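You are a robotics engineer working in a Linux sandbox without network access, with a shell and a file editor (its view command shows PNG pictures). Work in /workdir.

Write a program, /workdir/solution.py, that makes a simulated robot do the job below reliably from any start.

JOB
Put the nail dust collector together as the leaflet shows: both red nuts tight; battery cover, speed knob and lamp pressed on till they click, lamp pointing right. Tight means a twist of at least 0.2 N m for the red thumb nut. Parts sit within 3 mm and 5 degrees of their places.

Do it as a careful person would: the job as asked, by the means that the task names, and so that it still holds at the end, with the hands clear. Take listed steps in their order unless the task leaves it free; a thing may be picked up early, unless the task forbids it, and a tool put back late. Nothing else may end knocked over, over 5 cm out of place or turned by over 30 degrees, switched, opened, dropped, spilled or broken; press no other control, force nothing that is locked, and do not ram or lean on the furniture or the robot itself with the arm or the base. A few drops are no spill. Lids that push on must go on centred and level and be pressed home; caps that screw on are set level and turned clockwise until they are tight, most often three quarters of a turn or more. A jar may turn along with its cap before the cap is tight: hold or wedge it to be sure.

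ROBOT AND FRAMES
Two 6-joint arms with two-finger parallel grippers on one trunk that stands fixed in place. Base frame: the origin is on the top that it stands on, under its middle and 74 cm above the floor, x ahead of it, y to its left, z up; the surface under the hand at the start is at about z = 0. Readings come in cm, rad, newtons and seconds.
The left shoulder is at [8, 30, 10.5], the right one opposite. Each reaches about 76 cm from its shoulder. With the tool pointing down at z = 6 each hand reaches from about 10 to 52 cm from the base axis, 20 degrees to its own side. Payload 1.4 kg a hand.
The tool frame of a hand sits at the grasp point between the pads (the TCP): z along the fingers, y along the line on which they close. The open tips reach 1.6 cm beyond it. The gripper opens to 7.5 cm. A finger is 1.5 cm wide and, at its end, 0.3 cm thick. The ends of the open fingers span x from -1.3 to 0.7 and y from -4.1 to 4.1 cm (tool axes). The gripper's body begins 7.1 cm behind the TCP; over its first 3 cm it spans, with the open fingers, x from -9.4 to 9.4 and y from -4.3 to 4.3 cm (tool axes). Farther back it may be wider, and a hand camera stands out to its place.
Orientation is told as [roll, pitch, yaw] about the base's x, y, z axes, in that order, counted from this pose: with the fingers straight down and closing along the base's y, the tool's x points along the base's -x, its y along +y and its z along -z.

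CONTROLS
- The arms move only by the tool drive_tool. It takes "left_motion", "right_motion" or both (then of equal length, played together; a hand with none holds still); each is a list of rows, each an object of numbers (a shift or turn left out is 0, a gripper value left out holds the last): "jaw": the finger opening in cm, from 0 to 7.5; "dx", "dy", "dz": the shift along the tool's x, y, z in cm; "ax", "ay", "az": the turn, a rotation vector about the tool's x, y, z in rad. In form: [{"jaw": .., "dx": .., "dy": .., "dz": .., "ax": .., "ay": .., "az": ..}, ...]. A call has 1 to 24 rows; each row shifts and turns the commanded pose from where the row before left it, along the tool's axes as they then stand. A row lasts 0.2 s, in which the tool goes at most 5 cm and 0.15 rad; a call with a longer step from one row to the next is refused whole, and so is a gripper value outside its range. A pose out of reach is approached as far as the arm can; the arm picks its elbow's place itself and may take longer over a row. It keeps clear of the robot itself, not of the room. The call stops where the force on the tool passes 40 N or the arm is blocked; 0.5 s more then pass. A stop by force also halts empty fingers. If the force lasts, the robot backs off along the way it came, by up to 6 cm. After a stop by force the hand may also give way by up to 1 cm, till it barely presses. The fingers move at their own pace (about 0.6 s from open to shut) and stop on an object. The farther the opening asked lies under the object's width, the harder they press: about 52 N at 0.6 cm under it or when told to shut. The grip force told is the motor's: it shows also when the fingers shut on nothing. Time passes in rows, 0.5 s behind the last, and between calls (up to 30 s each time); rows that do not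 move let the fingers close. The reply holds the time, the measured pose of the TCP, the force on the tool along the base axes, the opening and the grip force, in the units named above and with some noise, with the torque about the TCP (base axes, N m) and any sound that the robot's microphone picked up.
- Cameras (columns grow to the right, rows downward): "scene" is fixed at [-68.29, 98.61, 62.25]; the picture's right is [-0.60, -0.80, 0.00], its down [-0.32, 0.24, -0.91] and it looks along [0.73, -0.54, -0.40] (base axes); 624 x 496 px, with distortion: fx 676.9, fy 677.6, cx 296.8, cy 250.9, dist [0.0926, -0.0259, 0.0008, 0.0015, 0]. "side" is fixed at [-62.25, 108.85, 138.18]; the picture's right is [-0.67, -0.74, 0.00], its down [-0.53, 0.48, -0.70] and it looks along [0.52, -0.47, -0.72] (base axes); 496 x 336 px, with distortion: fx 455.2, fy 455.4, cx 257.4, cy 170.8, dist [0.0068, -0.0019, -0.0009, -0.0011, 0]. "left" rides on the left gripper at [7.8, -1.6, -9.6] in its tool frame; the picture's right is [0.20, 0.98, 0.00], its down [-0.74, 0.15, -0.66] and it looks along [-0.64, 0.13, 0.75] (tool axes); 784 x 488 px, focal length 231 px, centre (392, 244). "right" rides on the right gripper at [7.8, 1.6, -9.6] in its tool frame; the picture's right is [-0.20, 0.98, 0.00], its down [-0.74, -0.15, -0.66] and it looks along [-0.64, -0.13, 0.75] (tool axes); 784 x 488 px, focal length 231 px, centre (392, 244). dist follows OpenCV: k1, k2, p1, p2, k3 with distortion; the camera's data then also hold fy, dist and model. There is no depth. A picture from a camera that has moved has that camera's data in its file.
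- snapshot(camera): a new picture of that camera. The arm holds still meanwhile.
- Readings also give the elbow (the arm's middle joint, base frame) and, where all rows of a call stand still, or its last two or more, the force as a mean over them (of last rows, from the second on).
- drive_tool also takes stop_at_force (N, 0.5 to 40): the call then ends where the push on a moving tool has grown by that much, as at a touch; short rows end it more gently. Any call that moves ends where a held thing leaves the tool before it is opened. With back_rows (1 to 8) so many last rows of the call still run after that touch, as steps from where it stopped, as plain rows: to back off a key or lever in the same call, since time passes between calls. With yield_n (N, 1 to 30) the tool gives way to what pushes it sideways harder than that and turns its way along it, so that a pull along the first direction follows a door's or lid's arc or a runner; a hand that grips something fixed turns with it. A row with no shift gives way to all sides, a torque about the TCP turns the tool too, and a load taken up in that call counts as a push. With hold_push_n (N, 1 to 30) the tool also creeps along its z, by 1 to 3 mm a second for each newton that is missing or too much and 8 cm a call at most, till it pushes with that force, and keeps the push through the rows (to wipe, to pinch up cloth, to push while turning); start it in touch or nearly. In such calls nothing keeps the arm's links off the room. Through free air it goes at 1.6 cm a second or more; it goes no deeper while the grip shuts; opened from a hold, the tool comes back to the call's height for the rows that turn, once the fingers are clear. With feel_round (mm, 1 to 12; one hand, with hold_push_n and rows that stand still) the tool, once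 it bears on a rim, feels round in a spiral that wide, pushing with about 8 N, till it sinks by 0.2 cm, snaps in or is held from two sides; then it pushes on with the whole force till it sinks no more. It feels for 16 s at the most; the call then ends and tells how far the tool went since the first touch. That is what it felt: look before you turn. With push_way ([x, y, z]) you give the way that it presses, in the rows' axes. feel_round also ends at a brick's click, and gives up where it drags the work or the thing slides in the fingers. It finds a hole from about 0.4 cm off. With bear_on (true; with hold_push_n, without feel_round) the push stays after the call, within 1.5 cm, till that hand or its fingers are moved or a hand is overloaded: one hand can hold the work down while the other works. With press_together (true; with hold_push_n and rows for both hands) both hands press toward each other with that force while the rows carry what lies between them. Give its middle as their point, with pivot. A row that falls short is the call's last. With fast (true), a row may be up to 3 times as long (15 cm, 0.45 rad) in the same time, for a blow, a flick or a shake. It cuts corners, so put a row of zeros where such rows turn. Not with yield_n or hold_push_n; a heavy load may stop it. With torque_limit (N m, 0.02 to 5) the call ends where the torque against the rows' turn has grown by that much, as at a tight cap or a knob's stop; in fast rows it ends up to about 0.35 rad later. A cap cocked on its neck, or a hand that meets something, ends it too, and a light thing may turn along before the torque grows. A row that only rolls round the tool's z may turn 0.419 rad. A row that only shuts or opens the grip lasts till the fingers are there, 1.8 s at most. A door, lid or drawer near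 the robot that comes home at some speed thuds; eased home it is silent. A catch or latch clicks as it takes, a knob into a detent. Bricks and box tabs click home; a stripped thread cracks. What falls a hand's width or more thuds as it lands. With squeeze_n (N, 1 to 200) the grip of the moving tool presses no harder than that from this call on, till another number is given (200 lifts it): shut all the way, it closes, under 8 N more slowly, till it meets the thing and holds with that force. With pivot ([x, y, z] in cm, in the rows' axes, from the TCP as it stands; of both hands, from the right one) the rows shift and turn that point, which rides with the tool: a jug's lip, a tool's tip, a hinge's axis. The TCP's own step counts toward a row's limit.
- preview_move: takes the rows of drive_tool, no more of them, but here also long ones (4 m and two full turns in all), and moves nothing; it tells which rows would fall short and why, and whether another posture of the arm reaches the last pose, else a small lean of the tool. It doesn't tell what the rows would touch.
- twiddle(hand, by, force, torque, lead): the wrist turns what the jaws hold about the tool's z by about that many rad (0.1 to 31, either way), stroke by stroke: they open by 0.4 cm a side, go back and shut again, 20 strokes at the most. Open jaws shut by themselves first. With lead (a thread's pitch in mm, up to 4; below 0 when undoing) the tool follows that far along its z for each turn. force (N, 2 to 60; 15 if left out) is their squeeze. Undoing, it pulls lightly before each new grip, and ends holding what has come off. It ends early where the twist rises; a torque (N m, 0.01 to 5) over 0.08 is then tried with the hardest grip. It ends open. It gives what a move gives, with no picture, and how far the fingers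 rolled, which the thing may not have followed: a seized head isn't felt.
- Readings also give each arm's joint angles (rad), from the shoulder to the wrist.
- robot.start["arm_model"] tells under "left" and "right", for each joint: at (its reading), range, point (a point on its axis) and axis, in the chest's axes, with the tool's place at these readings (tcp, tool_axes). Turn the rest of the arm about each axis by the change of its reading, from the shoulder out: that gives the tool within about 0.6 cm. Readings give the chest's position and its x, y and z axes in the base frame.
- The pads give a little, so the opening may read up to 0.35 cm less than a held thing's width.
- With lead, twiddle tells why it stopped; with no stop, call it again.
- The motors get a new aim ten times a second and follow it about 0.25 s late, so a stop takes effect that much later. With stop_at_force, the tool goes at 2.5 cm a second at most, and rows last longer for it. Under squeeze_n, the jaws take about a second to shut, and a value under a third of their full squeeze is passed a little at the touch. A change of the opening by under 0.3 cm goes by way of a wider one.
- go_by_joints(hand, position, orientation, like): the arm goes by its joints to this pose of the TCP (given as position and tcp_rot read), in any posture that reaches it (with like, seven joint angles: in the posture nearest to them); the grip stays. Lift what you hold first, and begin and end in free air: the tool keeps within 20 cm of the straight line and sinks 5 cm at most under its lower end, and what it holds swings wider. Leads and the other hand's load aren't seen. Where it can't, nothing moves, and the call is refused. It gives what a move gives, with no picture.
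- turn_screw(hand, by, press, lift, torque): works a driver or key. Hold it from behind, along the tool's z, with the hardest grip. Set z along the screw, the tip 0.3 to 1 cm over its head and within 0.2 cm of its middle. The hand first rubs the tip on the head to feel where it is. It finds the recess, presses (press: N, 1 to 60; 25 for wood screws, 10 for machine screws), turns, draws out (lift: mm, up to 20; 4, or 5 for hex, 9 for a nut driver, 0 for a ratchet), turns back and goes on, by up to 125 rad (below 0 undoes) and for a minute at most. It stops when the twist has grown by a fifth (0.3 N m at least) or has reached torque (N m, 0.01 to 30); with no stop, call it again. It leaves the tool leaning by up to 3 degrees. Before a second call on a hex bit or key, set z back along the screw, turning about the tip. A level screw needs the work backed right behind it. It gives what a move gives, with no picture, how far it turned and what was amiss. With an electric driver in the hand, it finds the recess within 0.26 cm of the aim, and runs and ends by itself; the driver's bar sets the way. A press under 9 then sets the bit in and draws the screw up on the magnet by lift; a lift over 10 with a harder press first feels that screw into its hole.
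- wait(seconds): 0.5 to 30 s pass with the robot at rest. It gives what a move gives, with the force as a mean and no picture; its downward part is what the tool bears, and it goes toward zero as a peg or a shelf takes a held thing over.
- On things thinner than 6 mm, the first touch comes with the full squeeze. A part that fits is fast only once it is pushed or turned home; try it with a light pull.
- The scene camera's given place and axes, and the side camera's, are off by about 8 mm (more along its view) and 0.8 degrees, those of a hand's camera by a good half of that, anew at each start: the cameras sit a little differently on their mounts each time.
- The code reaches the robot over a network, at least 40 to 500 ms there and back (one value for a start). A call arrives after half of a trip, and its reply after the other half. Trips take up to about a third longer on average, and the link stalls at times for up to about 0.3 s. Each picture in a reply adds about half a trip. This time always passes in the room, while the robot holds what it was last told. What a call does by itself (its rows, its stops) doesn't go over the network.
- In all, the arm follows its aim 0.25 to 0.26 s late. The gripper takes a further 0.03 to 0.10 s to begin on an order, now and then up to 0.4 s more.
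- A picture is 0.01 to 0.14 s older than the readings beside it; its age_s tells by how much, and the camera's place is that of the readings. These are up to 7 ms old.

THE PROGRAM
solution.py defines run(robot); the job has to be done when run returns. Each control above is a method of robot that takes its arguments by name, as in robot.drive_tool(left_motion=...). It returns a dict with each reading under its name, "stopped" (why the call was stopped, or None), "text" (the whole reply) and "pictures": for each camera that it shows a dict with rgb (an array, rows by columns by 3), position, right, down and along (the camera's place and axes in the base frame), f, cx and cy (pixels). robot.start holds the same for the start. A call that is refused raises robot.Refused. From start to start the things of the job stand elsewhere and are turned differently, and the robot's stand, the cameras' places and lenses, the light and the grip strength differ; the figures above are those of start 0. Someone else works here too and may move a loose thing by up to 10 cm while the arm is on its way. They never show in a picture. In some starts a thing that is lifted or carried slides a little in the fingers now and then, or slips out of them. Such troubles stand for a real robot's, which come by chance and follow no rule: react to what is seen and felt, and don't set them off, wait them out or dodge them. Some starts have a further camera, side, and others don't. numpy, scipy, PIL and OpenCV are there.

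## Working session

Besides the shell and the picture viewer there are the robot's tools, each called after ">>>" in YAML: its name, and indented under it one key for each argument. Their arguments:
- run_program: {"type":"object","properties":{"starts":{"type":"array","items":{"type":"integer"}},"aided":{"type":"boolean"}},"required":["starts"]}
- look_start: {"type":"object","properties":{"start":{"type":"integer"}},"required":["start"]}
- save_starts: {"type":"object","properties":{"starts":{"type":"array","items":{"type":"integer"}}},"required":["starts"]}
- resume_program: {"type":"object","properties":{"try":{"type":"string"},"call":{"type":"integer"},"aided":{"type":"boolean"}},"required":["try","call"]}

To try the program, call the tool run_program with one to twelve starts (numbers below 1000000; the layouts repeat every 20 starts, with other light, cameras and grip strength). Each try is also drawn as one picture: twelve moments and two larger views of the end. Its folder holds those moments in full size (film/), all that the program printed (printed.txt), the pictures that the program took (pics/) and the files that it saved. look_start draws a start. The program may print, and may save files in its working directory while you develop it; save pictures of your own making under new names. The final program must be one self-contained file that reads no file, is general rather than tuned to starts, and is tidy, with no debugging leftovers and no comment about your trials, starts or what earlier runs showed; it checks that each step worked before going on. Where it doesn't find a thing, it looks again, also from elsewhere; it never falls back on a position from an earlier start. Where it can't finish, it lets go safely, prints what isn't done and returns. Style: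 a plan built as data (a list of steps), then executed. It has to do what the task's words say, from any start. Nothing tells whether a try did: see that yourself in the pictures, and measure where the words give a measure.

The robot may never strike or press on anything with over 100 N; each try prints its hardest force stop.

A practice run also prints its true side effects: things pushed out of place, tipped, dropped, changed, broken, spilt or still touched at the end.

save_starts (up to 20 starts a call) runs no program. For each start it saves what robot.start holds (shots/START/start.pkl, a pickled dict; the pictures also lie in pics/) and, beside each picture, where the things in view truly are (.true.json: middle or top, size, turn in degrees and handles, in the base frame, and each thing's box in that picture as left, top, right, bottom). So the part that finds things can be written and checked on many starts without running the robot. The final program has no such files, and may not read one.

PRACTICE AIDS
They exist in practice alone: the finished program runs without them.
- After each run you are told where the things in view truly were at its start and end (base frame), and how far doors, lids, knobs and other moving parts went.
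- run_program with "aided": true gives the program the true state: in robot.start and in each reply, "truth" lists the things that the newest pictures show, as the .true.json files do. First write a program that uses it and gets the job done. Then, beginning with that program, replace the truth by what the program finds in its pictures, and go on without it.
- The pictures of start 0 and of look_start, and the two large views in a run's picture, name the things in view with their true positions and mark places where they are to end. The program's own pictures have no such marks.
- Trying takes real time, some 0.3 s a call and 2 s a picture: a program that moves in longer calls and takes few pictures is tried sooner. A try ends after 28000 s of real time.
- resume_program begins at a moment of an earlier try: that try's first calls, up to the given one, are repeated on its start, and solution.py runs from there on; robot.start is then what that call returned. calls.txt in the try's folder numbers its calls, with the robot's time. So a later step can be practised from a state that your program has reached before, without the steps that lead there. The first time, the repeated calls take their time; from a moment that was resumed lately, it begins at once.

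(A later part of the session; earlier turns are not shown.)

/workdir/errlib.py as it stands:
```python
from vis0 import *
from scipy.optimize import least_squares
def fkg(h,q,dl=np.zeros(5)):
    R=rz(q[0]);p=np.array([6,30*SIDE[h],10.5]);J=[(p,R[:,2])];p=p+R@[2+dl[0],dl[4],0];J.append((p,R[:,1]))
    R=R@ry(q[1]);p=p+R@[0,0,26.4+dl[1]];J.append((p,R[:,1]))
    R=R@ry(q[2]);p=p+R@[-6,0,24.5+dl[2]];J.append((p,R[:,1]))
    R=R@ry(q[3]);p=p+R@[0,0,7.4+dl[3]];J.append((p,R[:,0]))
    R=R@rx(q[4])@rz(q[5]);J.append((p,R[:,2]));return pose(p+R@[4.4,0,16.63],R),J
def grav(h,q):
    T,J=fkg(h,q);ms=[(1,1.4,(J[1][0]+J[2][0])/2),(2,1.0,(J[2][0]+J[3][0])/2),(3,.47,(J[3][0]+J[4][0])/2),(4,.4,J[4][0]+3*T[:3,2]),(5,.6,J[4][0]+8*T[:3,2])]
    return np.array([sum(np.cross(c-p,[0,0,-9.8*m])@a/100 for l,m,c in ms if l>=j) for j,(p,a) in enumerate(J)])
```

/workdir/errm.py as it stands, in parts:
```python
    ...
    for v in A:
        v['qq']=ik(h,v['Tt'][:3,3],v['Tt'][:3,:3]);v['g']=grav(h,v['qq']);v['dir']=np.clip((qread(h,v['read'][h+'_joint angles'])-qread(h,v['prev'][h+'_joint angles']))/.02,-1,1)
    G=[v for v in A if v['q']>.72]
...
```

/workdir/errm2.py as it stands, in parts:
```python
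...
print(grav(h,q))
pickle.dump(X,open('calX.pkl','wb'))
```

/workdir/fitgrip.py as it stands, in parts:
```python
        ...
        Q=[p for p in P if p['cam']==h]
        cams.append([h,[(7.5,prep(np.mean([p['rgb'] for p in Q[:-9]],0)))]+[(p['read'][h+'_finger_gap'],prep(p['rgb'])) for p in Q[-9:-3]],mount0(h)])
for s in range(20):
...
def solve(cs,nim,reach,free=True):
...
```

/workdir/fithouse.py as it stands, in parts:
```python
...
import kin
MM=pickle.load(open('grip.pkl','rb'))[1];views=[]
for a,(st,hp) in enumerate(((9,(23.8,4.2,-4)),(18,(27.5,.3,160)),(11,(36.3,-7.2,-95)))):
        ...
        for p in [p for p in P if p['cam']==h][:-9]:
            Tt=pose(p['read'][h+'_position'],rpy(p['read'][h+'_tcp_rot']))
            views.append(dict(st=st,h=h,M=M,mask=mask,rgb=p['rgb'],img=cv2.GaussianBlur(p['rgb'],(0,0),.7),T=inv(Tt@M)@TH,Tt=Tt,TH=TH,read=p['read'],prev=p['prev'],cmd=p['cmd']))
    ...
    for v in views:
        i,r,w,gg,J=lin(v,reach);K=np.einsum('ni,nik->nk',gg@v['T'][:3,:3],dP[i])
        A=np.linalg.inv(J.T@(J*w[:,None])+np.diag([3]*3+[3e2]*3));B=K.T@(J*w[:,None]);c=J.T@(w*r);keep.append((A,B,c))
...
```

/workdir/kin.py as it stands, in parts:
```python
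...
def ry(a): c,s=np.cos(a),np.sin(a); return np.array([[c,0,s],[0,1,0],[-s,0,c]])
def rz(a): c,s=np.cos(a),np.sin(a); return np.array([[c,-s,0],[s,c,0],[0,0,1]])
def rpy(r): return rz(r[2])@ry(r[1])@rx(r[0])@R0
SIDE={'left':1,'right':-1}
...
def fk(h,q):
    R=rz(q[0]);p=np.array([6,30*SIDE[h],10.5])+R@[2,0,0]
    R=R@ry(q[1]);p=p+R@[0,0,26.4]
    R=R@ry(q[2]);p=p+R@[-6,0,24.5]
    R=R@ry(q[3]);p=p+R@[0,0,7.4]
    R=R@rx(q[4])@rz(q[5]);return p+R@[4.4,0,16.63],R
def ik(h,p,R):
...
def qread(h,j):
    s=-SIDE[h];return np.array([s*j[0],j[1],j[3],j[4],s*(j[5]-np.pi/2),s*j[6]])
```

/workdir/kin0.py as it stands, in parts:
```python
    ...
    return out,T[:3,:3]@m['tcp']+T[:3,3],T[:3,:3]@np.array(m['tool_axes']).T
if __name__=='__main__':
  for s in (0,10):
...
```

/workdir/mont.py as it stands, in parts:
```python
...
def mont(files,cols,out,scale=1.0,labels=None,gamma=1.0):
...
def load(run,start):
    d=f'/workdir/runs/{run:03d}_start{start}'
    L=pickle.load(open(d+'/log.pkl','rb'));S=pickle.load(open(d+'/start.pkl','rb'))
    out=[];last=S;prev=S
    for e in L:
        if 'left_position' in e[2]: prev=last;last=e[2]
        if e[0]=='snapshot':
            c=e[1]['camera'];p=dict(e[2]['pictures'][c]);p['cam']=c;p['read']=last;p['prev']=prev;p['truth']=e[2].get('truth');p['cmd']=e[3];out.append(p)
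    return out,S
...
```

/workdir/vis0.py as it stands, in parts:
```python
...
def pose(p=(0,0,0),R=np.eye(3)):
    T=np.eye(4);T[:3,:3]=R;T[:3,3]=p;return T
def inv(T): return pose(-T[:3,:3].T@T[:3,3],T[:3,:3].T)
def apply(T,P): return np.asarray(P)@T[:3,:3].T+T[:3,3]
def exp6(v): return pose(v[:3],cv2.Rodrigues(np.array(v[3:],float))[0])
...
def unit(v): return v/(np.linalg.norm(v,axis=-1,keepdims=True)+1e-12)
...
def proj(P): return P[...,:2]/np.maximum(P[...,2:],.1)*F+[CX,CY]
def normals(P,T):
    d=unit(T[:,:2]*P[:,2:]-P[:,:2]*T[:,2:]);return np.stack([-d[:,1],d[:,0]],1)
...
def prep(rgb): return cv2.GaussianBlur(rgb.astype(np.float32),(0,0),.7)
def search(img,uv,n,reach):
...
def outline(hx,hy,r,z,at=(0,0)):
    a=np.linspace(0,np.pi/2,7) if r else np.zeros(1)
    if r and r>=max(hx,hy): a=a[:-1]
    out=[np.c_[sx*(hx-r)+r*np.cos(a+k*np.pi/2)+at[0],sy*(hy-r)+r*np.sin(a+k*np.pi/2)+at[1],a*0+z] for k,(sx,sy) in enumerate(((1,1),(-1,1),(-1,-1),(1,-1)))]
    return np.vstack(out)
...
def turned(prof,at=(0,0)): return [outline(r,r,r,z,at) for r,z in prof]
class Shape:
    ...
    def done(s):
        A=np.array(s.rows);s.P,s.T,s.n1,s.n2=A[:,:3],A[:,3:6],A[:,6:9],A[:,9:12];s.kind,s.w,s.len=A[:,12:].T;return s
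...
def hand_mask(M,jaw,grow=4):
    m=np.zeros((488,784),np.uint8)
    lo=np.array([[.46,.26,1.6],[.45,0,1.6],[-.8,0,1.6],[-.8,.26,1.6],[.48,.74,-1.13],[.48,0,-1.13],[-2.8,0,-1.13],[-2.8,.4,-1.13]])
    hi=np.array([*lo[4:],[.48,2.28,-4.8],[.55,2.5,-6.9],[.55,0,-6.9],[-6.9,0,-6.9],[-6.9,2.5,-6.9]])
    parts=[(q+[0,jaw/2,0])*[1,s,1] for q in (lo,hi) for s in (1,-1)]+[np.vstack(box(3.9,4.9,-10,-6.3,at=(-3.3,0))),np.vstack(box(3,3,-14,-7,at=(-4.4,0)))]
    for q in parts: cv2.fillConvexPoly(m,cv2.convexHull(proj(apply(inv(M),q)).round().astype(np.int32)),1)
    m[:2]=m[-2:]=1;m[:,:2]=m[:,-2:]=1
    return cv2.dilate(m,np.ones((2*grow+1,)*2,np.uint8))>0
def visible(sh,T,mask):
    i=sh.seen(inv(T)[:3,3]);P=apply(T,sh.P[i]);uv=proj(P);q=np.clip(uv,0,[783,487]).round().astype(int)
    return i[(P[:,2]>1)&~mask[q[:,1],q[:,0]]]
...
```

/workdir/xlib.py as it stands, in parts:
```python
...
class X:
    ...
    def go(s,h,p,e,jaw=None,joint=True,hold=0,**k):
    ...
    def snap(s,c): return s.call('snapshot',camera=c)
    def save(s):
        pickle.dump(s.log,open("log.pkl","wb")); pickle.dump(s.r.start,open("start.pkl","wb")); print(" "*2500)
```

```bash
cd /workdir; grep -h "RES" runs/005*/printed.txt | sort; grep STEP runs/005*/printed.txt
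```

```text
RES dither  [ 0.45  0.18  0.43  0.14  0.06  0.47  0.49] [-0.10 -0.07  0.00 -0.09  0.13 -0.14]
RES dither  [ 1.05  1.34  0.31  0.21  0.88  0.36  1.10] [ 0.11 -0.00  0.02  0.11 -0.11  0.06]
RES dither  [ 1.74  0.61  0.50  1.11  0.16  0.62  0.33] [ 0.09 -0.02  0.21 -0.09 -0.06  0.04]
RES dither  [ 1.95  0.68  0.81  0.27  0.57  0.56  1.00] [-0.12  0.24 -0.09  0.10  0.05  0.03]
RES dither  [ 2.34  0.58  1.26  0.94  0.51  0.66  0.56] [-0.13 -0.16  0.09 -0.00  0.25 -0.08]
RES ff      [ 1.22  1.14  0.44  1.61  0.78  0.73  2.53] [-0.06  0.08 -0.01  0.24 -0.02 -0.21]
RES ff      [ 1.55  0.97  0.31  1.77  1.62  0.25  0.84] [ 0.09  0.01  0.22 -0.25 -0.16 -0.04]
RES ff      [ 1.80  0.55  0.60  0.84  0.37  0.85  0.83] [ 0.09 -0.08  0.03  0.15  0.28  0.39]
RES ff      [ 2.17  0.14  1.85  1.47  0.86  0.91  1.40] [-0.16  0.00 -0.05  0.05  0.16 -0.06]
RES ff      [ 3.01  1.38  0.75  0.88  0.72  1.34  0.47] [-0.23  0.09 -0.52  0.33 -0.21 -0.11]
RES naive   [ 1.13  0.56  0.35  0.37  0.27  0.06  0.34] [-0.22 -0.16  0.17 -0.01  0.00 -0.03]
RES naive   [ 1.20  1.46  0.42  1.77  1.27  0.98  0.82] [ 0.07 -0.08  0.07 -0.07  0.08  0.18]
RES naive   [ 1.51  0.87  0.22  0.57  0.65  0.65  0.37] [ 0.03 -0.15  0.05 -0.13  0.11 -0.05]
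RES naive   [ 1.92  1.30  1.43  0.33  1.32  0.90  1.45] [-0.19  0.18 -0.12  0.09 -0.09 -0.12]
RES naive   [ 2.28  1.30  1.73  1.21  0.31  0.31  1.03] [-0.03  0.02 -0.09 -0.05 -0.13 -0.20]
STEP  0.10 [ 0.23  0.03 -0.02 -0.05  0.05  0.06] [4.0, 1.1, -0.1]
STEP  0.20 [ 0.19  0.07  0.17  0.26  0.10  0.13] [-3.9, -1.2, -2.3]
STEP  0.30 [ 0.46  0.06  0.30  0.35  0.40  0.29] [-2.1, -0.5, -0.5]
STEP  0.40 [ 0.48  0.01  0.46  0.24  0.40  0.31] [2.0, -1.2, 0.8]
STEP  0.50 [ 0.55  0.09  0.41  0.51  0.48  0.32] [-1.1, -0.7, 0.6]
STEP  0.60 [ 0.57  0.06  0.63  0.39  0.47  0.35] [0.7, -0.4, 1.2]
STEP  0.70 [ 0.63  0.36  0.68  0.48  0.65  0.71] [2.9, 2.2, 0.9]
STEP  0.80 [ 0.81  0.62  0.63  0.64  0.64  0.78] [-0.3, -1.1, -0.4]
STEP  0.90 [ 0.92  0.62  0.79  0.66  0.69  0.83] [-0.2, 0.0, 0.4]
STEP  1.00 [ 0.90  0.75  0.74  0.82  0.74  0.76] [1.1, 0.0, 0.3]
STEP  0.90 [ 0.86  0.82  0.60  1.10  0.75  0.84] [-2.2, -1.1, -0.9]
STEP  0.80 [ 0.74  0.91  0.45  1.11  0.72  0.72] [0.5, 0.6, 0.1]
STEP  0.70 [ 0.86  0.86  0.46  0.84  0.76  0.83] [1.2, 0.2, -0.4]
STEP  0.60 [ 0.89  0.87  0.44  0.85  0.76  0.86] [-1.0, 0.0, -1.2]
STEP  0.50 [ 0.74  0.91  0.31  0.98  0.52  0.71] [-4.4, -1.1, -1.6]
STEP  0.40 [ 0.64  0.69  0.40  0.65  0.54  0.60] [1.2, -0.1, -0.4]
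STEP  0.30 [ 0.57  0.70  0.23  0.66  0.56  0.53] [-0.7, -0.1, -0.9]
STEP  0.20 [ 0.59  0.57  0.06  0.47  0.55  0.54] [-1.9, -0.6, -1.5]
STEP  0.10 [ 0.55  0.59 -0.05  0.48  0.64  0.61] [-0.2, -0.2, -0.4]
STEP  0.00 [ 0.48  0.36  0.02  0.19  0.58  0.60] [0.9, 0.8, -0.9]
STEP -0.10 [ 0.41  0.32  0.03  0.22  0.58  0.53] [0.8, 0.5, -0.4]
STEP -0.20 [ 0.04  0.15 -0.15  0.14  0.11  0.15] [-0.7, 0.6, 0.0]
STEP -0.30 [ 0.09  0.06 -0.48  0.04  0.21  0.15] [3.7, 0.8, 0.0]
STEP -0.40 [-0.06 -0.19 -0.41 -0.21  0.02  0.17] [3.5, 1.1, 1.4]
STEP -0.50 [-0.16 -0.11 -0.50 -0.11  0.09  0.07] [-0.7, 1.4, 0.2]
```

```bash
cd /workdir; cat > x1.py <<'E'
HP=np.array([[0,4.1,1.6],[0,-4.1,1.6],[-9.4,4.5,-7],[-9.4,-4.5,-7],[9.5,3,-8],[9.5,-3,-8],[0,6,-6],[0,-6,-6],[-14,0,-14],[-4,5,-3],[-4,-5,-3],[0,0,-6],[5,0,-9]])
def run(robot):
    x=X(robot);rng=np.random.default_rng(1)
    T=robot.start['truth']
    def free(h,q):
        p,R=fk(h,q);P=HP@R.T+p
        if P[:,2].min()<4 or P[:,0].max()>68 or (SIDE[h]*P[:,1]).min()<-5 or np.hypot(P[:,0]-6,P[:,1]-30*SIDE[h]).min()<10: return False
        for t in T:
            L=(P-t['centre'])@rz(np.radians(t['yaw']))
            if (abs(L)<np.array(t['size'])/2+[3,3,3]).all(1).any(): return False
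        return True
    for h in ('left','right'):
        p,R=x.cmd[h];q=ik(h,p,R);q[1]=0.1;q[2]=1.45;q[3]=1.3;x.go(h,*fk(h,q))
        q[0]=0;q[5]=0;q[4]=0;x.go(h,*fk(h,q))
    for t in T:
        if 'collector' in t['name'] or 'bottle' in t['name']: continue
        H=np.array(t['centre']);h='left' if H[1]>0 else 'right';sg=SIDE[h];Q=[]
        for _ in range(200000):
            q=rng.uniform([-1.7,-.5,.4,-.3,-.8,-1.9],[1.7,1.5,2.6,1.48,.8,1.9]);q[0]=np.arctan2(H[1]-30*sg,H[0]-6)+rng.uniform(-.6,.6);p,R=fk(h,q)
            c=p+R@[7.8,-1.6*sg,-9.6];d=R.T@(H-c);n=np.linalg.norm(d);d/=n
            if n>13+max(t['size'])*.3+_/20000 or d@[-.1,.1*sg,.99]<.92 or not free(h,q): continue
            Q.append(q)
            if len(Q)==7: break
        cur=ik(h,*x.cmd[h])
        while Q:
            i=np.argmin([np.linalg.norm(a-cur) for a in Q]);q=Q.pop(i)
            hi=lambda a:np.array([a[0],.1,1.45,1.2,0,a[5]])
            for path in ([cur,q],[cur,hi(cur),hi(q),q]):
                if all(free(h,a+(b-a)*u) for a,b in zip(path,path[1:]) for u in np.linspace(0,1,15)):
                    for a in path[1:]: x.go(h,*fk(h,a))
                    cur=q;x.snap(h);x.log[-1][2]['pictures'][h]['of']=t;break
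    x.save()
E
cat kin.py xlib.py x1.py > solution.py
```

```text
(no output)
```

>>> run_program:
  starts: [9,18,11]
  aided: true

```text
start 9: the program ran to its end; ended at 350 s after 189 calls; force stops 0; side effects: none; picture: runs/006_start9/film.png
truly, at the start (base frame, cm): dust collector housing middle [23.8, 4.2, 4.8], turned -4.0 degrees; fan unit middle [20.5, -29.4, 2.0], turned -89.0 degrees; pleated filter middle [30.5, 32.1, 1.3], turned -52.0 degrees; metal grille middle [58.2, 33.1, 0.9], turned 172.0 degrees; battery pack middle [31.0, -16.1, 1.2], turned -88.0 degrees; dust brush middle [34.0, -48.6, 3.4], turned -156.0 degrees; wrist rest middle [48.6, -35.6, 1.7], turned -94.0 degrees; red thumb nut middle [46.4, 8.0, 0.8], turned 6.0 degrees; red thumb nut middle [60.8, -29.5, 0.8], turned 23.0 degrees; battery cover middle [34.6, -40.3, 0.9], turned -78.0 degrees; speed knob middle [39.4, -31.8, 0.9], turned -64.0 degrees; clip-on lamp middle [20.4, -49.1, 4.9], turned -37.0 degrees; dust collector leaflet middle [62.7, 0.7, 13.3], turned -89.0 degrees
truly, at the end (base frame, cm): dust collector housing middle [23.8, 4.2, 4.8], turned -4.0 degrees; fan unit middle [20.5, -29.4, 2.0], turned -89.0 degrees; pleated filter middle [30.5, 32.1, 1.3], turned -52.0 degrees; metal grille middle [58.2, 33.1, 0.9], turned 172.0 degrees; battery pack middle [31.0, -16.1, 1.2], turned -88.0 degrees; dust brush middle [34.0, -48.6, 3.4], turned -156.0 degrees; wrist rest middle [48.6, -35.6, 1.7], turned -94.0 degrees; red thumb nut middle [46.4, 8.0, 0.8], turned 6.0 degrees; red thumb nut middle [60.8, -29.5, 0.8], turned 23.0 degrees; battery cover middle [34.6, -40.3, 0.9], turned -78.0 degrees; speed knob middle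 [39.4, -31.8, 0.9], turned -64.0 degrees; clip-on lamp middle [20.4, -49.1, 4.9], turned -37.0 degrees; dust collector leaflet middle [62.7, 0.7, 13.3], turned -89.0 degrees

start 18: the program ran to its end; ended at 274 s after 145 calls; force stops 0; side effects: none; picture: runs/006_start18/film.png
truly, at the start (base frame, cm): dust collector housing middle [27.5, 0.3, 4.8], turned 160.0 degrees; fan unit middle [19.6, -27.4, 2.0], turned -104.0 degrees; pleated filter middle [24.8, 26.8, 1.3], turned -163.0 degrees; metal grille middle [51.2, 34.0, 0.9], turned -8.0 degrees; battery pack middle [17.0, -42.9, 1.2], turned 100.0 degrees; dust brush middle [33.6, -26.0, 3.4], turned -28.0 degrees; wrist rest middle [59.0, -36.7, 1.7], turned -121.0 degrees; red thumb nut middle [34.9, -48.0, 0.8], turned -50.0 degrees; red thumb nut middle [45.7, -23.2, 0.8], turned -1.0 degrees; battery cover middle [43.0, -39.7, 0.9], turned 100.0 degrees; speed knob middle [30.2, -35.9, 0.9], turned 21.0 degrees; clip-on lamp middle [44.0, -53.7, 4.9], turned -99.0 degrees; dust collector leaflet middle [61.5, -0.3, 13.3], turned -93.0 degrees; sealed red polish bottle middle [-17.4, -52.3, 3.6], turned -180.0 degrees; sealed teal polish bottle middle [-17.4, -59.3, 3.6], turned -169.0 degrees
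truly, at the end (base frame, cm): dust collector housing middle [27.5, 0.3, 4.8], turned 160.0 degrees; fan unit middle [19.6, -27.4, 2.0], turned -104.0 degrees; pleated filter middle [24.8, 26.8, 1.3], turned -163.0 degrees; metal grille middle [51.2, 34.0, 0.9], turned -8.0 degrees; battery pack middle [17.0, -42.9, 1.2], turned 100.0 degrees; dust brush middle [33.6, -26.0, 3.4], turned -28.0 degrees; wrist rest middle [59.0, -36.7, 1.7], turned -121.0 degrees; red thumb nut middle [34.9, -48.0, 0.8], turned -50.0 degrees; red thumb nut middle [45.7, -23.2, 0.8], turned -1.0 degrees; battery cover middle [43.0, -39.7, 0.9], turned 100.0 degrees; speed knob middle [30.2, -35.9, 0.9], turned 21.0 degrees; clip-on lamp middle [44.0, -53.7, 4.9], turned -99.0 degrees; dust collector leaflet middle [61.5, -0.3, 13.3], turned -93.0 degrees

start 11: the program ran to its end; ended at 211 s after 118 calls; force stops 0; side effects: none; picture: runs/006_start11/film.png
truly, at the start (base frame, cm): dust collector housing middle [36.3, -7.2, 4.8], turned -95.0 degrees; fan unit middle [22.0, -34.5, 2.0], turned 13.0 degrees; pleated filter middle [26.5, 31.8, 1.3], turned -100.0 degrees; metal grille middle [56.6, 24.6, 0.9], turned -180.0 degrees; battery pack middle [59.0, -50.4, 1.2], turned -135.0 degrees; dust brush middle [35.8, -31.6, 3.4], turned -78.0 degrees; wrist rest middle [48.7, -39.2, 1.7], turned -91.0 degrees; red thumb nut middle [16.2, -15.7, 0.8], turned -14.0 degrees; red thumb nut middle [27.5, -60.6, 0.8], turned 177.0 degrees; battery cover middle [28.2, -49.5, 0.9], turned -67.0 degrees; speed knob middle [41.8, -38.1, 0.9], turned -79.0 degrees; clip-on lamp middle [39.6, -53.7, 4.9], turned 78.0 degrees; dust collector leaflet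 middle [63.0, -8.2, 13.3], turned -91.0 degrees
truly, at the end (base frame, cm): dust collector housing middle [36.3, -7.2, 4.8], turned -95.0 degrees; fan unit middle [22.0, -34.5, 2.0], turned 13.0 degrees; pleated filter middle [26.5, 31.8, 1.3], turned -100.0 degrees; metal grille middle [56.6, 24.6, 0.9], turned -180.0 degrees; battery pack middle [59.0, -50.4, 1.2], turned -135.0 degrees; dust brush middle [35.8, -31.6, 3.4], turned -78.0 degrees; wrist rest middle [48.7, -39.2, 1.7], turned -91.0 degrees; red thumb nut middle [16.2, -15.7, 0.8], turned -14.0 degrees; red thumb nut middle [27.5, -60.6, 0.8], turned 177.0 degrees; battery cover middle [28.2, -49.5, 0.9], turned -67.0 degrees; speed knob middle [41.8, -38.1, 0.9], turned -79.0 degrees; clip-on lamp middle [39.6, -53.7, 4.9], turned 78.0 degrees; dust collector leaflet middle [63.0, -8.2, 13.3], turned -91.0 degrees
```

```bash
cd /workdir; grep -h "\['" runs/006*/printed.txt | cut -c1-400 | head -5; cat > partviews.py <<'E'
from errlib import *
from mont import load,mont
X=pickle=None
import pickle
X=pickle.load(open('calX.pkl','rb'));MM=pickle.load(open('grip.pkl','rb'))[1]
arms=[(s,h) for s in (9,18,11) for h in ('right','left')]
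def pred(h,q,dr,k):
    x=X[15+17*k:][:17];d=x[:6]+np.r_[0,X[:4],0]*grav(h,q)+X[4:10]*dr;B=pose([6,30*SIDE[h],10.5])
    return B@exp6(np.r_[x[6:9],np.radians(x[9:11]),0])@inv(B)@fkg(h,q+np.radians(d),X[10:15])[0]@exp6(np.r_[x[11:14],np.radians(x[14:17])])
def getviews():
    out={}
    for st in (9,18,11):
        for p in load(6,st)[0]:
            h=p['cam'];k=arms.index((st,h));r=p['read'];q=ik(h,np.array(r[h+'_position']),rpy(r[h+'_tcp_rot']));dr=np.clip((qread(h,r[h+'_joint angles'])-qread(h,p['prev'][h+'_joint angles']))/.02,-1,1)
            C=pred(h,q,dr,k)@MM[k];t=p['of'];O=pose([*t['centre'][:2],0],rz(np.radians(t['yaw'])))
            out.setdefault(t['name'].split()[-1],[]).append(dict(st=st,h=h,C=C,O=O,T=inv(C)@O,M=MM[k],rgb=p['rgb'],size=t['size']))
    return out
def closeup(v,N=300,items=None,gamma=.7,mask=None):
    c=apply(v['T'],[0,0,v['size'][2]/2]);z=unit(c);x=unit(np.cross(z,v['T'][:3,2]));R=np.array([x,np.cross(z,x),z])
    f=N*np.linalg.norm(c)/np.linalg.norm(v['size'])/1.1;K=np.array([[f,0,N/2],[0,f,N/2],[0,0,1]])
    im=cv2.warpPerspective(v['rgb'][:,:,::-1],K@R@np.linalg.inv([[F,0,CX],[0,F,CY],[0,0,1]]),(N,N),flags=cv2.INTER_CUBIC);im=(255*(im/255)**gamma).astype(np.uint8)
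    for P in items or []:
        u=P@(K@R).T
        for a in u[:,:2]/u[:,2:]: cv2.circle(im,(int(a[0]+.5),int(a[1]+.5)),0,(0,255,0),-1)
    return im
if __name__=='__main__':
    V=getviews();pickle.dump(V,open('pv.pkl','wb'));print({k:len(v) for k,v in V.items()})
    mont([closeup(V[k][i*(len(V[k])-1)//4],330) for k in ('unit','filter','grille','lamp') for i in range(5)],5,'v/a.png')
    mont([closeup(V[k][i*(len(V[k])-1)//3],200) for k in ('nut','pack','cover','knob','rest','brush') for i in range(4)],8,'v/b.png')
E
python3 partviews.py
```

```text
{'unit': 15, 'filter': 21, 'grille': 19, 'pack': 19, 'brush': 21, 'rest': 20, 'nut': 26, 'cover': 9, 'knob': 11, 'lamp': 17}
```

View /workdir/v/a.png

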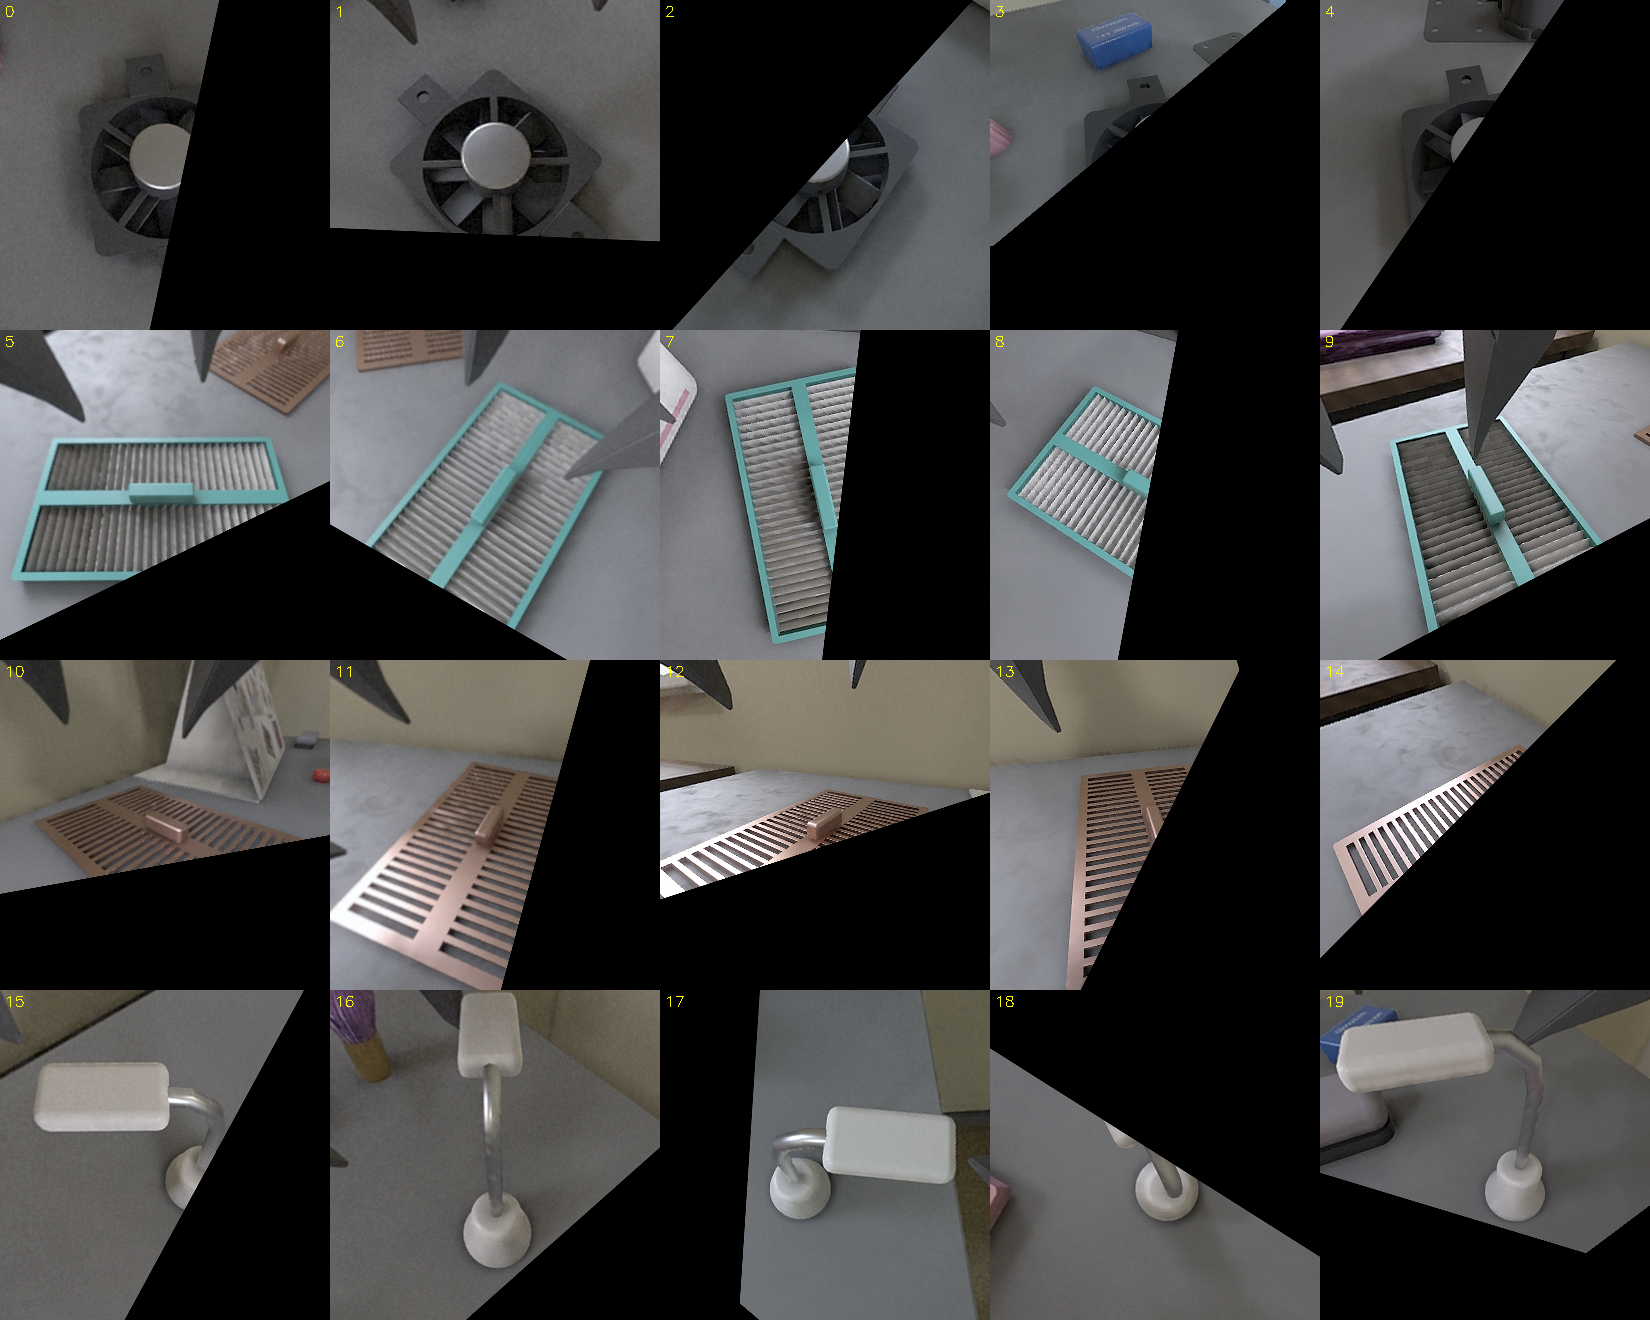

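View /workdir/v/b.png

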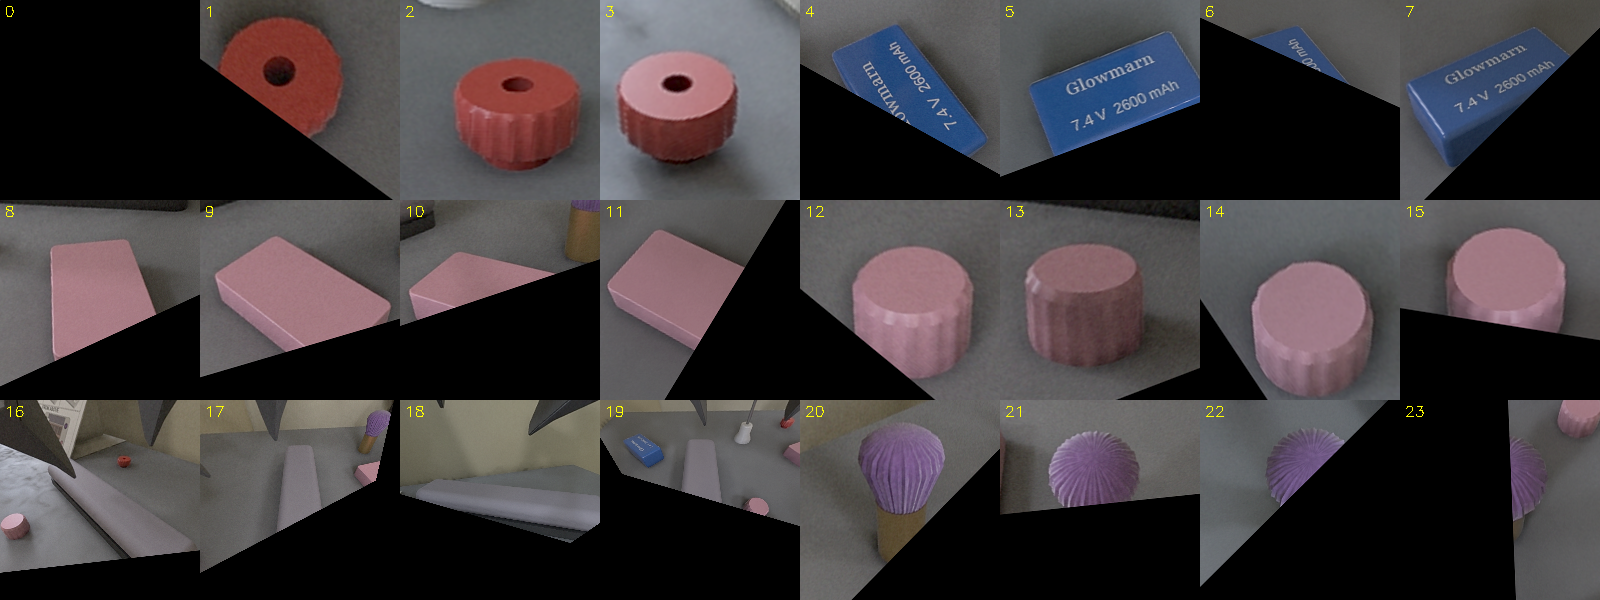

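```bash
cd /workdir; cat > fitparts.py <<'E'
from partviews import *
import sys
def soft(hx,hy,r,z0,z1,b,at=(0,0),low=0):
    pr=([(low,z0),(.29*low,z0+.29*low),(0,z0+low)] if low else [(0,z0)])+[(0,z1-b),(.29*b,z1-.29*b),(b,z1)]
    return [outline(hx-i,hy-i,max(r-i,.05),z,at) for i,z in pr]
def unit_(hx=4.4,cr=.7,h=2.4,bore=4.05,ex=7.1,ey=1.1,e0=1.,e1=1.4,sx=5.93,sr=.35,hub=1.6,top=4.,st=.2):
    s=Shape(.3);s.add(box(hx,hx,0,h,cr));s.add(turned([(bore,0),(bore,h)]),rim=True,w=.5);s.add(turned([(hub,h),(hub,top)]),foot=0)
    for k in (1,-1): s.add(box((ex-4)/2,ey,e0,e1,at=(k*(ex+4)/2,0)),foot=.5);s.add(turned([(sr,0),(sr,e1)],(k*sx,0)),rim=True)
    return s.done()
def filter_(hx=10.2,hy=6.2,h=1.2,ix=9.6,iy=5.6,bar=.8,tx=2.2,ty=.5,top=2.5):
    s=Shape(.4);s.add(box(hx,hy,0,h));s.add(box(tx,ty,h,top),foot=0)
    for k in (1,-1): s.add(box(ix,(iy-bar)/2,0,h,at=(0,k*(iy+bar)/2)),rim=True)
    return s.done()
def grille_(hx=10.65,hy=6.7,h=.3,tx=2.,ty=.4,top=1.8,ix=9.7,iy=5.9,bar=.8):
    s=Shape(.4);s.add(box(hx,hy,0,h,.4),foot=.5);s.add(box(tx,ty,h,top),foot=.3)
    for k in (1,-1): s.add(box(ix,(iy-bar)/2,0,h,at=(0,k*(iy+bar)/2)),rim=True,w=.4)
    return s.done()
def pack_(hx=1.8,hy=3.48,h=2.3,b=.2): return Shape(.3).add(soft(hx,hy,.3,0,h,b,low=b),foot=.5).done()
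def cover_(hx=2.2,hy=3.85,h=1.7,r=.3): return Shape(.3).add(box(hx,hy,0,h,r),foot=.5).done()
def knob_(r=1.28,h=1.7,b=.2,bz=.2): return Shape(.3).add(turned([(r,0),(r,h-bz),(r-b,h)]),foot=.5).done()
def nut_(r=1.28,h=1.6,z=.55,c=.75,o=.3): return Shape(.3).add(turned([(r,z),(r,h)]),foot=1).add(turned([(c,0),(c,z+.1)]),foot=.5).add(turned([(o,0),(o,h)]),rim=True).done()
def rest_(hx=11.1,hy=2.4,r=1.,z=1.2,cx=11.,cy=2.35,cr=1.4,h=3.4,b=1.): return Shape(.4).add(box(hx,hy,0,z,r),foot=.7).add(soft(cx,cy,cr,z,h,b),foot=0).done()
def brush_(r=1.1,z=3.,r1=1.2,r2=1.7,r3=1.8,r4=1.55,r5=.95,h=6.8): return Shape(.3).add(turned([(r,0),(r,z)]),foot=.5).add(turned([(r1,z),(r2,4.6),(r3,5.3),(r4,6.),(r5,6.55),(.2,h)]),foot=0).done()
def lamp_(r0=1.7,z0=.3,r1=1.05,z1=2.,z2=3.2,nr=.3,x0=1.6,x1=5.,hy=.9,h0=8.9,h1=9.8,tilt=0.):
    s=Shape(.3).add(turned([(r0,0),(r0,z0),(r1,z1)]),foot=.7).add(turned([(r1,z1-.1),(r1,z2)]),foot=0).add(turned([(nr,z2),(nr,8)]),foot=0,w=.5)
    c=np.array([(x0+x1)/2,0,(h0+h1)/2]);return s.add([(g-c)@ry(tilt).T+c for g in soft((x1-x0)/2,hy,.35,h0,h1,.25,(c[0],0),.25)],foot=1).done()
import inspect
V=pickle.load(open('pv.pkl','rb'))
for st in (9,18,11):
    P,S=load(4,st)
    for p in P[::2]:
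        h=p['cam'];k=arms.index((st,h));r=p['read']
        if r[h+'_finger_gap']<7.4: continue
        q=ik(h,np.array(r[h+'_position']),rpy(r[h+'_tcp_rot']));C=pred(h,q,0,k)@MM[k]
        for t in S['truth']:
            n=t['name'].split()[-1];O=pose([*t['centre'][:2],0],rz(np.radians(t['yaw'])));T=inv(C)@O;u=proj(T[:3,3])
            if n in V and np.linalg.norm(T[:3,3])<42 and 20<u[0]<760 and 10<u[1]<200 and T[2,3]>0: V[n].append(dict(st=st,h=h,C=C,O=O,T=T,M=MM[k],rgb=p['rgb'],size=t['size']))
out=[]
for name in sys.argv[1:]:
    f=globals()[name+'_'];g={k:v.default for k,v in inspect.signature(f).parameters.items()};keys=list(g);vs=V[name]
    for v in vs: v['img']=prep(v['rgb']);v['mask']=hand_mask(v['M'],7.5);v['T0']=v['T']@pose([-1.65*(name=='lamp'),0,0]);v['d']=np.zeros(6)
    for it,reach in enumerate((8,6,6,6,6,6,5,5,5,4,4,4,4,3,3,3,3,3,2.5,2.5,2.5,2.5)):
        sh=f(**g);dP=np.stack([(f(**{**g,k:g[k]+1e-7}).P-sh.P)/1e-7 for k in keys],2);HH=np.eye(len(keys))*(30 if it>1 else 1e9);bb=np.zeros(len(keys));keep=[];qs=[]
        for v in vs:
            T=v['T0']@exp6(v['d']);i=visible(sh,T,v['mask']);v['n']=len(i)
            if len(i)<20: continue
            P=apply(T,sh.P[i]);n=normals(P,sh.T[i]@T[:3,:3].T);r,w=search(v['img'],proj(P),n,reach);qs.append(np.average((abs(r)<1)*w,weights=sh.w[i]*sh.len[i]))
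            w=3*w*sh.w[i]*sh.len[i]/(1+(r/(reach/3))**2)**2;gg=jac(P,n)@T[:3,:3];J=np.c_[gg,np.cross(sh.P[i],gg)];K=np.einsum('ni,nik->nk',gg,dP[i])
            pw=np.array([.12,.12,.08,.003,.003,.01])**-2.;A=np.linalg.inv(J.T@(J*w[:,None])+np.diag(pw));B=K.T@(J*w[:,None]);c=J.T@(w*r)-pw*v['d'];keep.append((v,A,B,c));HH+=K.T@(K*w[:,None])-B@A@B.T;bb+=K.T@(w*r)-B@A@c
        d=np.linalg.solve(HH,bb)
        for k,x in zip(keys,d): g[k]+=x
        for v,A,B,c in keep: v['d']=v['d']+A@(c-B.T@d)
    print(name,len(keep),'q',np.percentile(qs,[10,50]).round(2),{k:round(float(x),2) for k,x in g.items()},np.median([k[0]['d'][:3] for k in keep],0).round(2))
    sh=f(**g);vs=sorted(vs,key=lambda v:-v['n']/np.linalg.norm(v['T'][:3,3])**.3)
    for v in (vs[0],vs[3],vs[7]):
        T=v['T0']@exp6(v['d']);out.append(closeup(v,300,[apply(T,sh.P[visible(sh,T,v['mask'])])]))
mont(out,6,'v/a.png')
E
python3 fitparts.py unit filter grille lamp pack cover knob nut rest brush
```

```text
unit 19 q [0.12 0.54] {'hx': 4.38, 'cr': 0.62, 'h': 2.46, 'bore': 4.13, 'ex': 7.04, 'ey': 1.18, 'e0': 1.34, 'e1': 1.34, 'sx': 5.96, 'sr': 0.41, 'hub': 1.78, 'top': 3.94, 'st': 0.2} [-0.01 -0.02 -0.  ]
filter 25 q [0.69 0.89] {'hx': 10.14, 'hy': 6.17, 'h': 1.2, 'ix': 9.63, 'iy': 5.65, 'bar': 0.61, 'tx': 2.4, 'ty': 0.54, 'top': 2.51} [-0.03 -0.04  0.01]
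grille 19 q [0.43 0.77] {'hx': 10.72, 'hy': 6.74, 'h': 0.23, 'tx': 1.98, 'ty': 0.41, 'top': 1.68, 'ix': 9.91, 'iy': 5.91, 'bar': 0.82} [ 0.06 -0.04  0.02]
lamp 17 q [0.11 0.41] {'r0': 1.69, 'z0': 0.74, 'r1': 1.1, 'z1': 2.17, 'z2': 3.02, 'nr': 0.26, 'x0': 1.58, 'x1': 5.1, 'hy': 0.92, 'h0': 9.03, 'h1': 9.85, 'tilt': 0.01} [-0.01 -0.03 -0.  ]
pack 30 q [0.23 0.53] {'hx': 1.82, 'hy': 3.41, 'h': 2.04, 'b': 0.08} [-0.04  0.05  0.02]
cover 10 q [0.82 0.92] {'hx': 2.22, 'hy': 3.86, 'h': 1.68, 'r': 0.32} [-0.02  0.02  0.01]
knob 12 q [0.17 0.77] {'r': 1.3, 'h': 1.72, 'b': 0.19, 'bz': 0.38} [-0.16 -0.03 -0.01]
nut 45 q [0.07 0.23] {'r': 1.24, 'h': 1.59, 'z': 0.53, 'c': 0.8, 'o': 0.31} [ 0. -0.  0.]
rest 21 q [0.19 0.56] {'hx': 10.98, 'hy': 2.19, 'r': 1.12, 'z': 1.3, 'cx': 10.86, 'cy': 2.26, 'cr': 0.92, 'h': 3.07, 'b': 0.07} [ 0.01 -0.1  -0.01]
brush 27 q [0.29 0.57] {'r': 1.18, 'z': 3.42, 'r1': 1.18, 'r2': 1.57, 'r3': 1.81, 'r4': 1.77, 'r5': 1.21, 'h': 6.8} [-0.03 -0.04  0.03]
```

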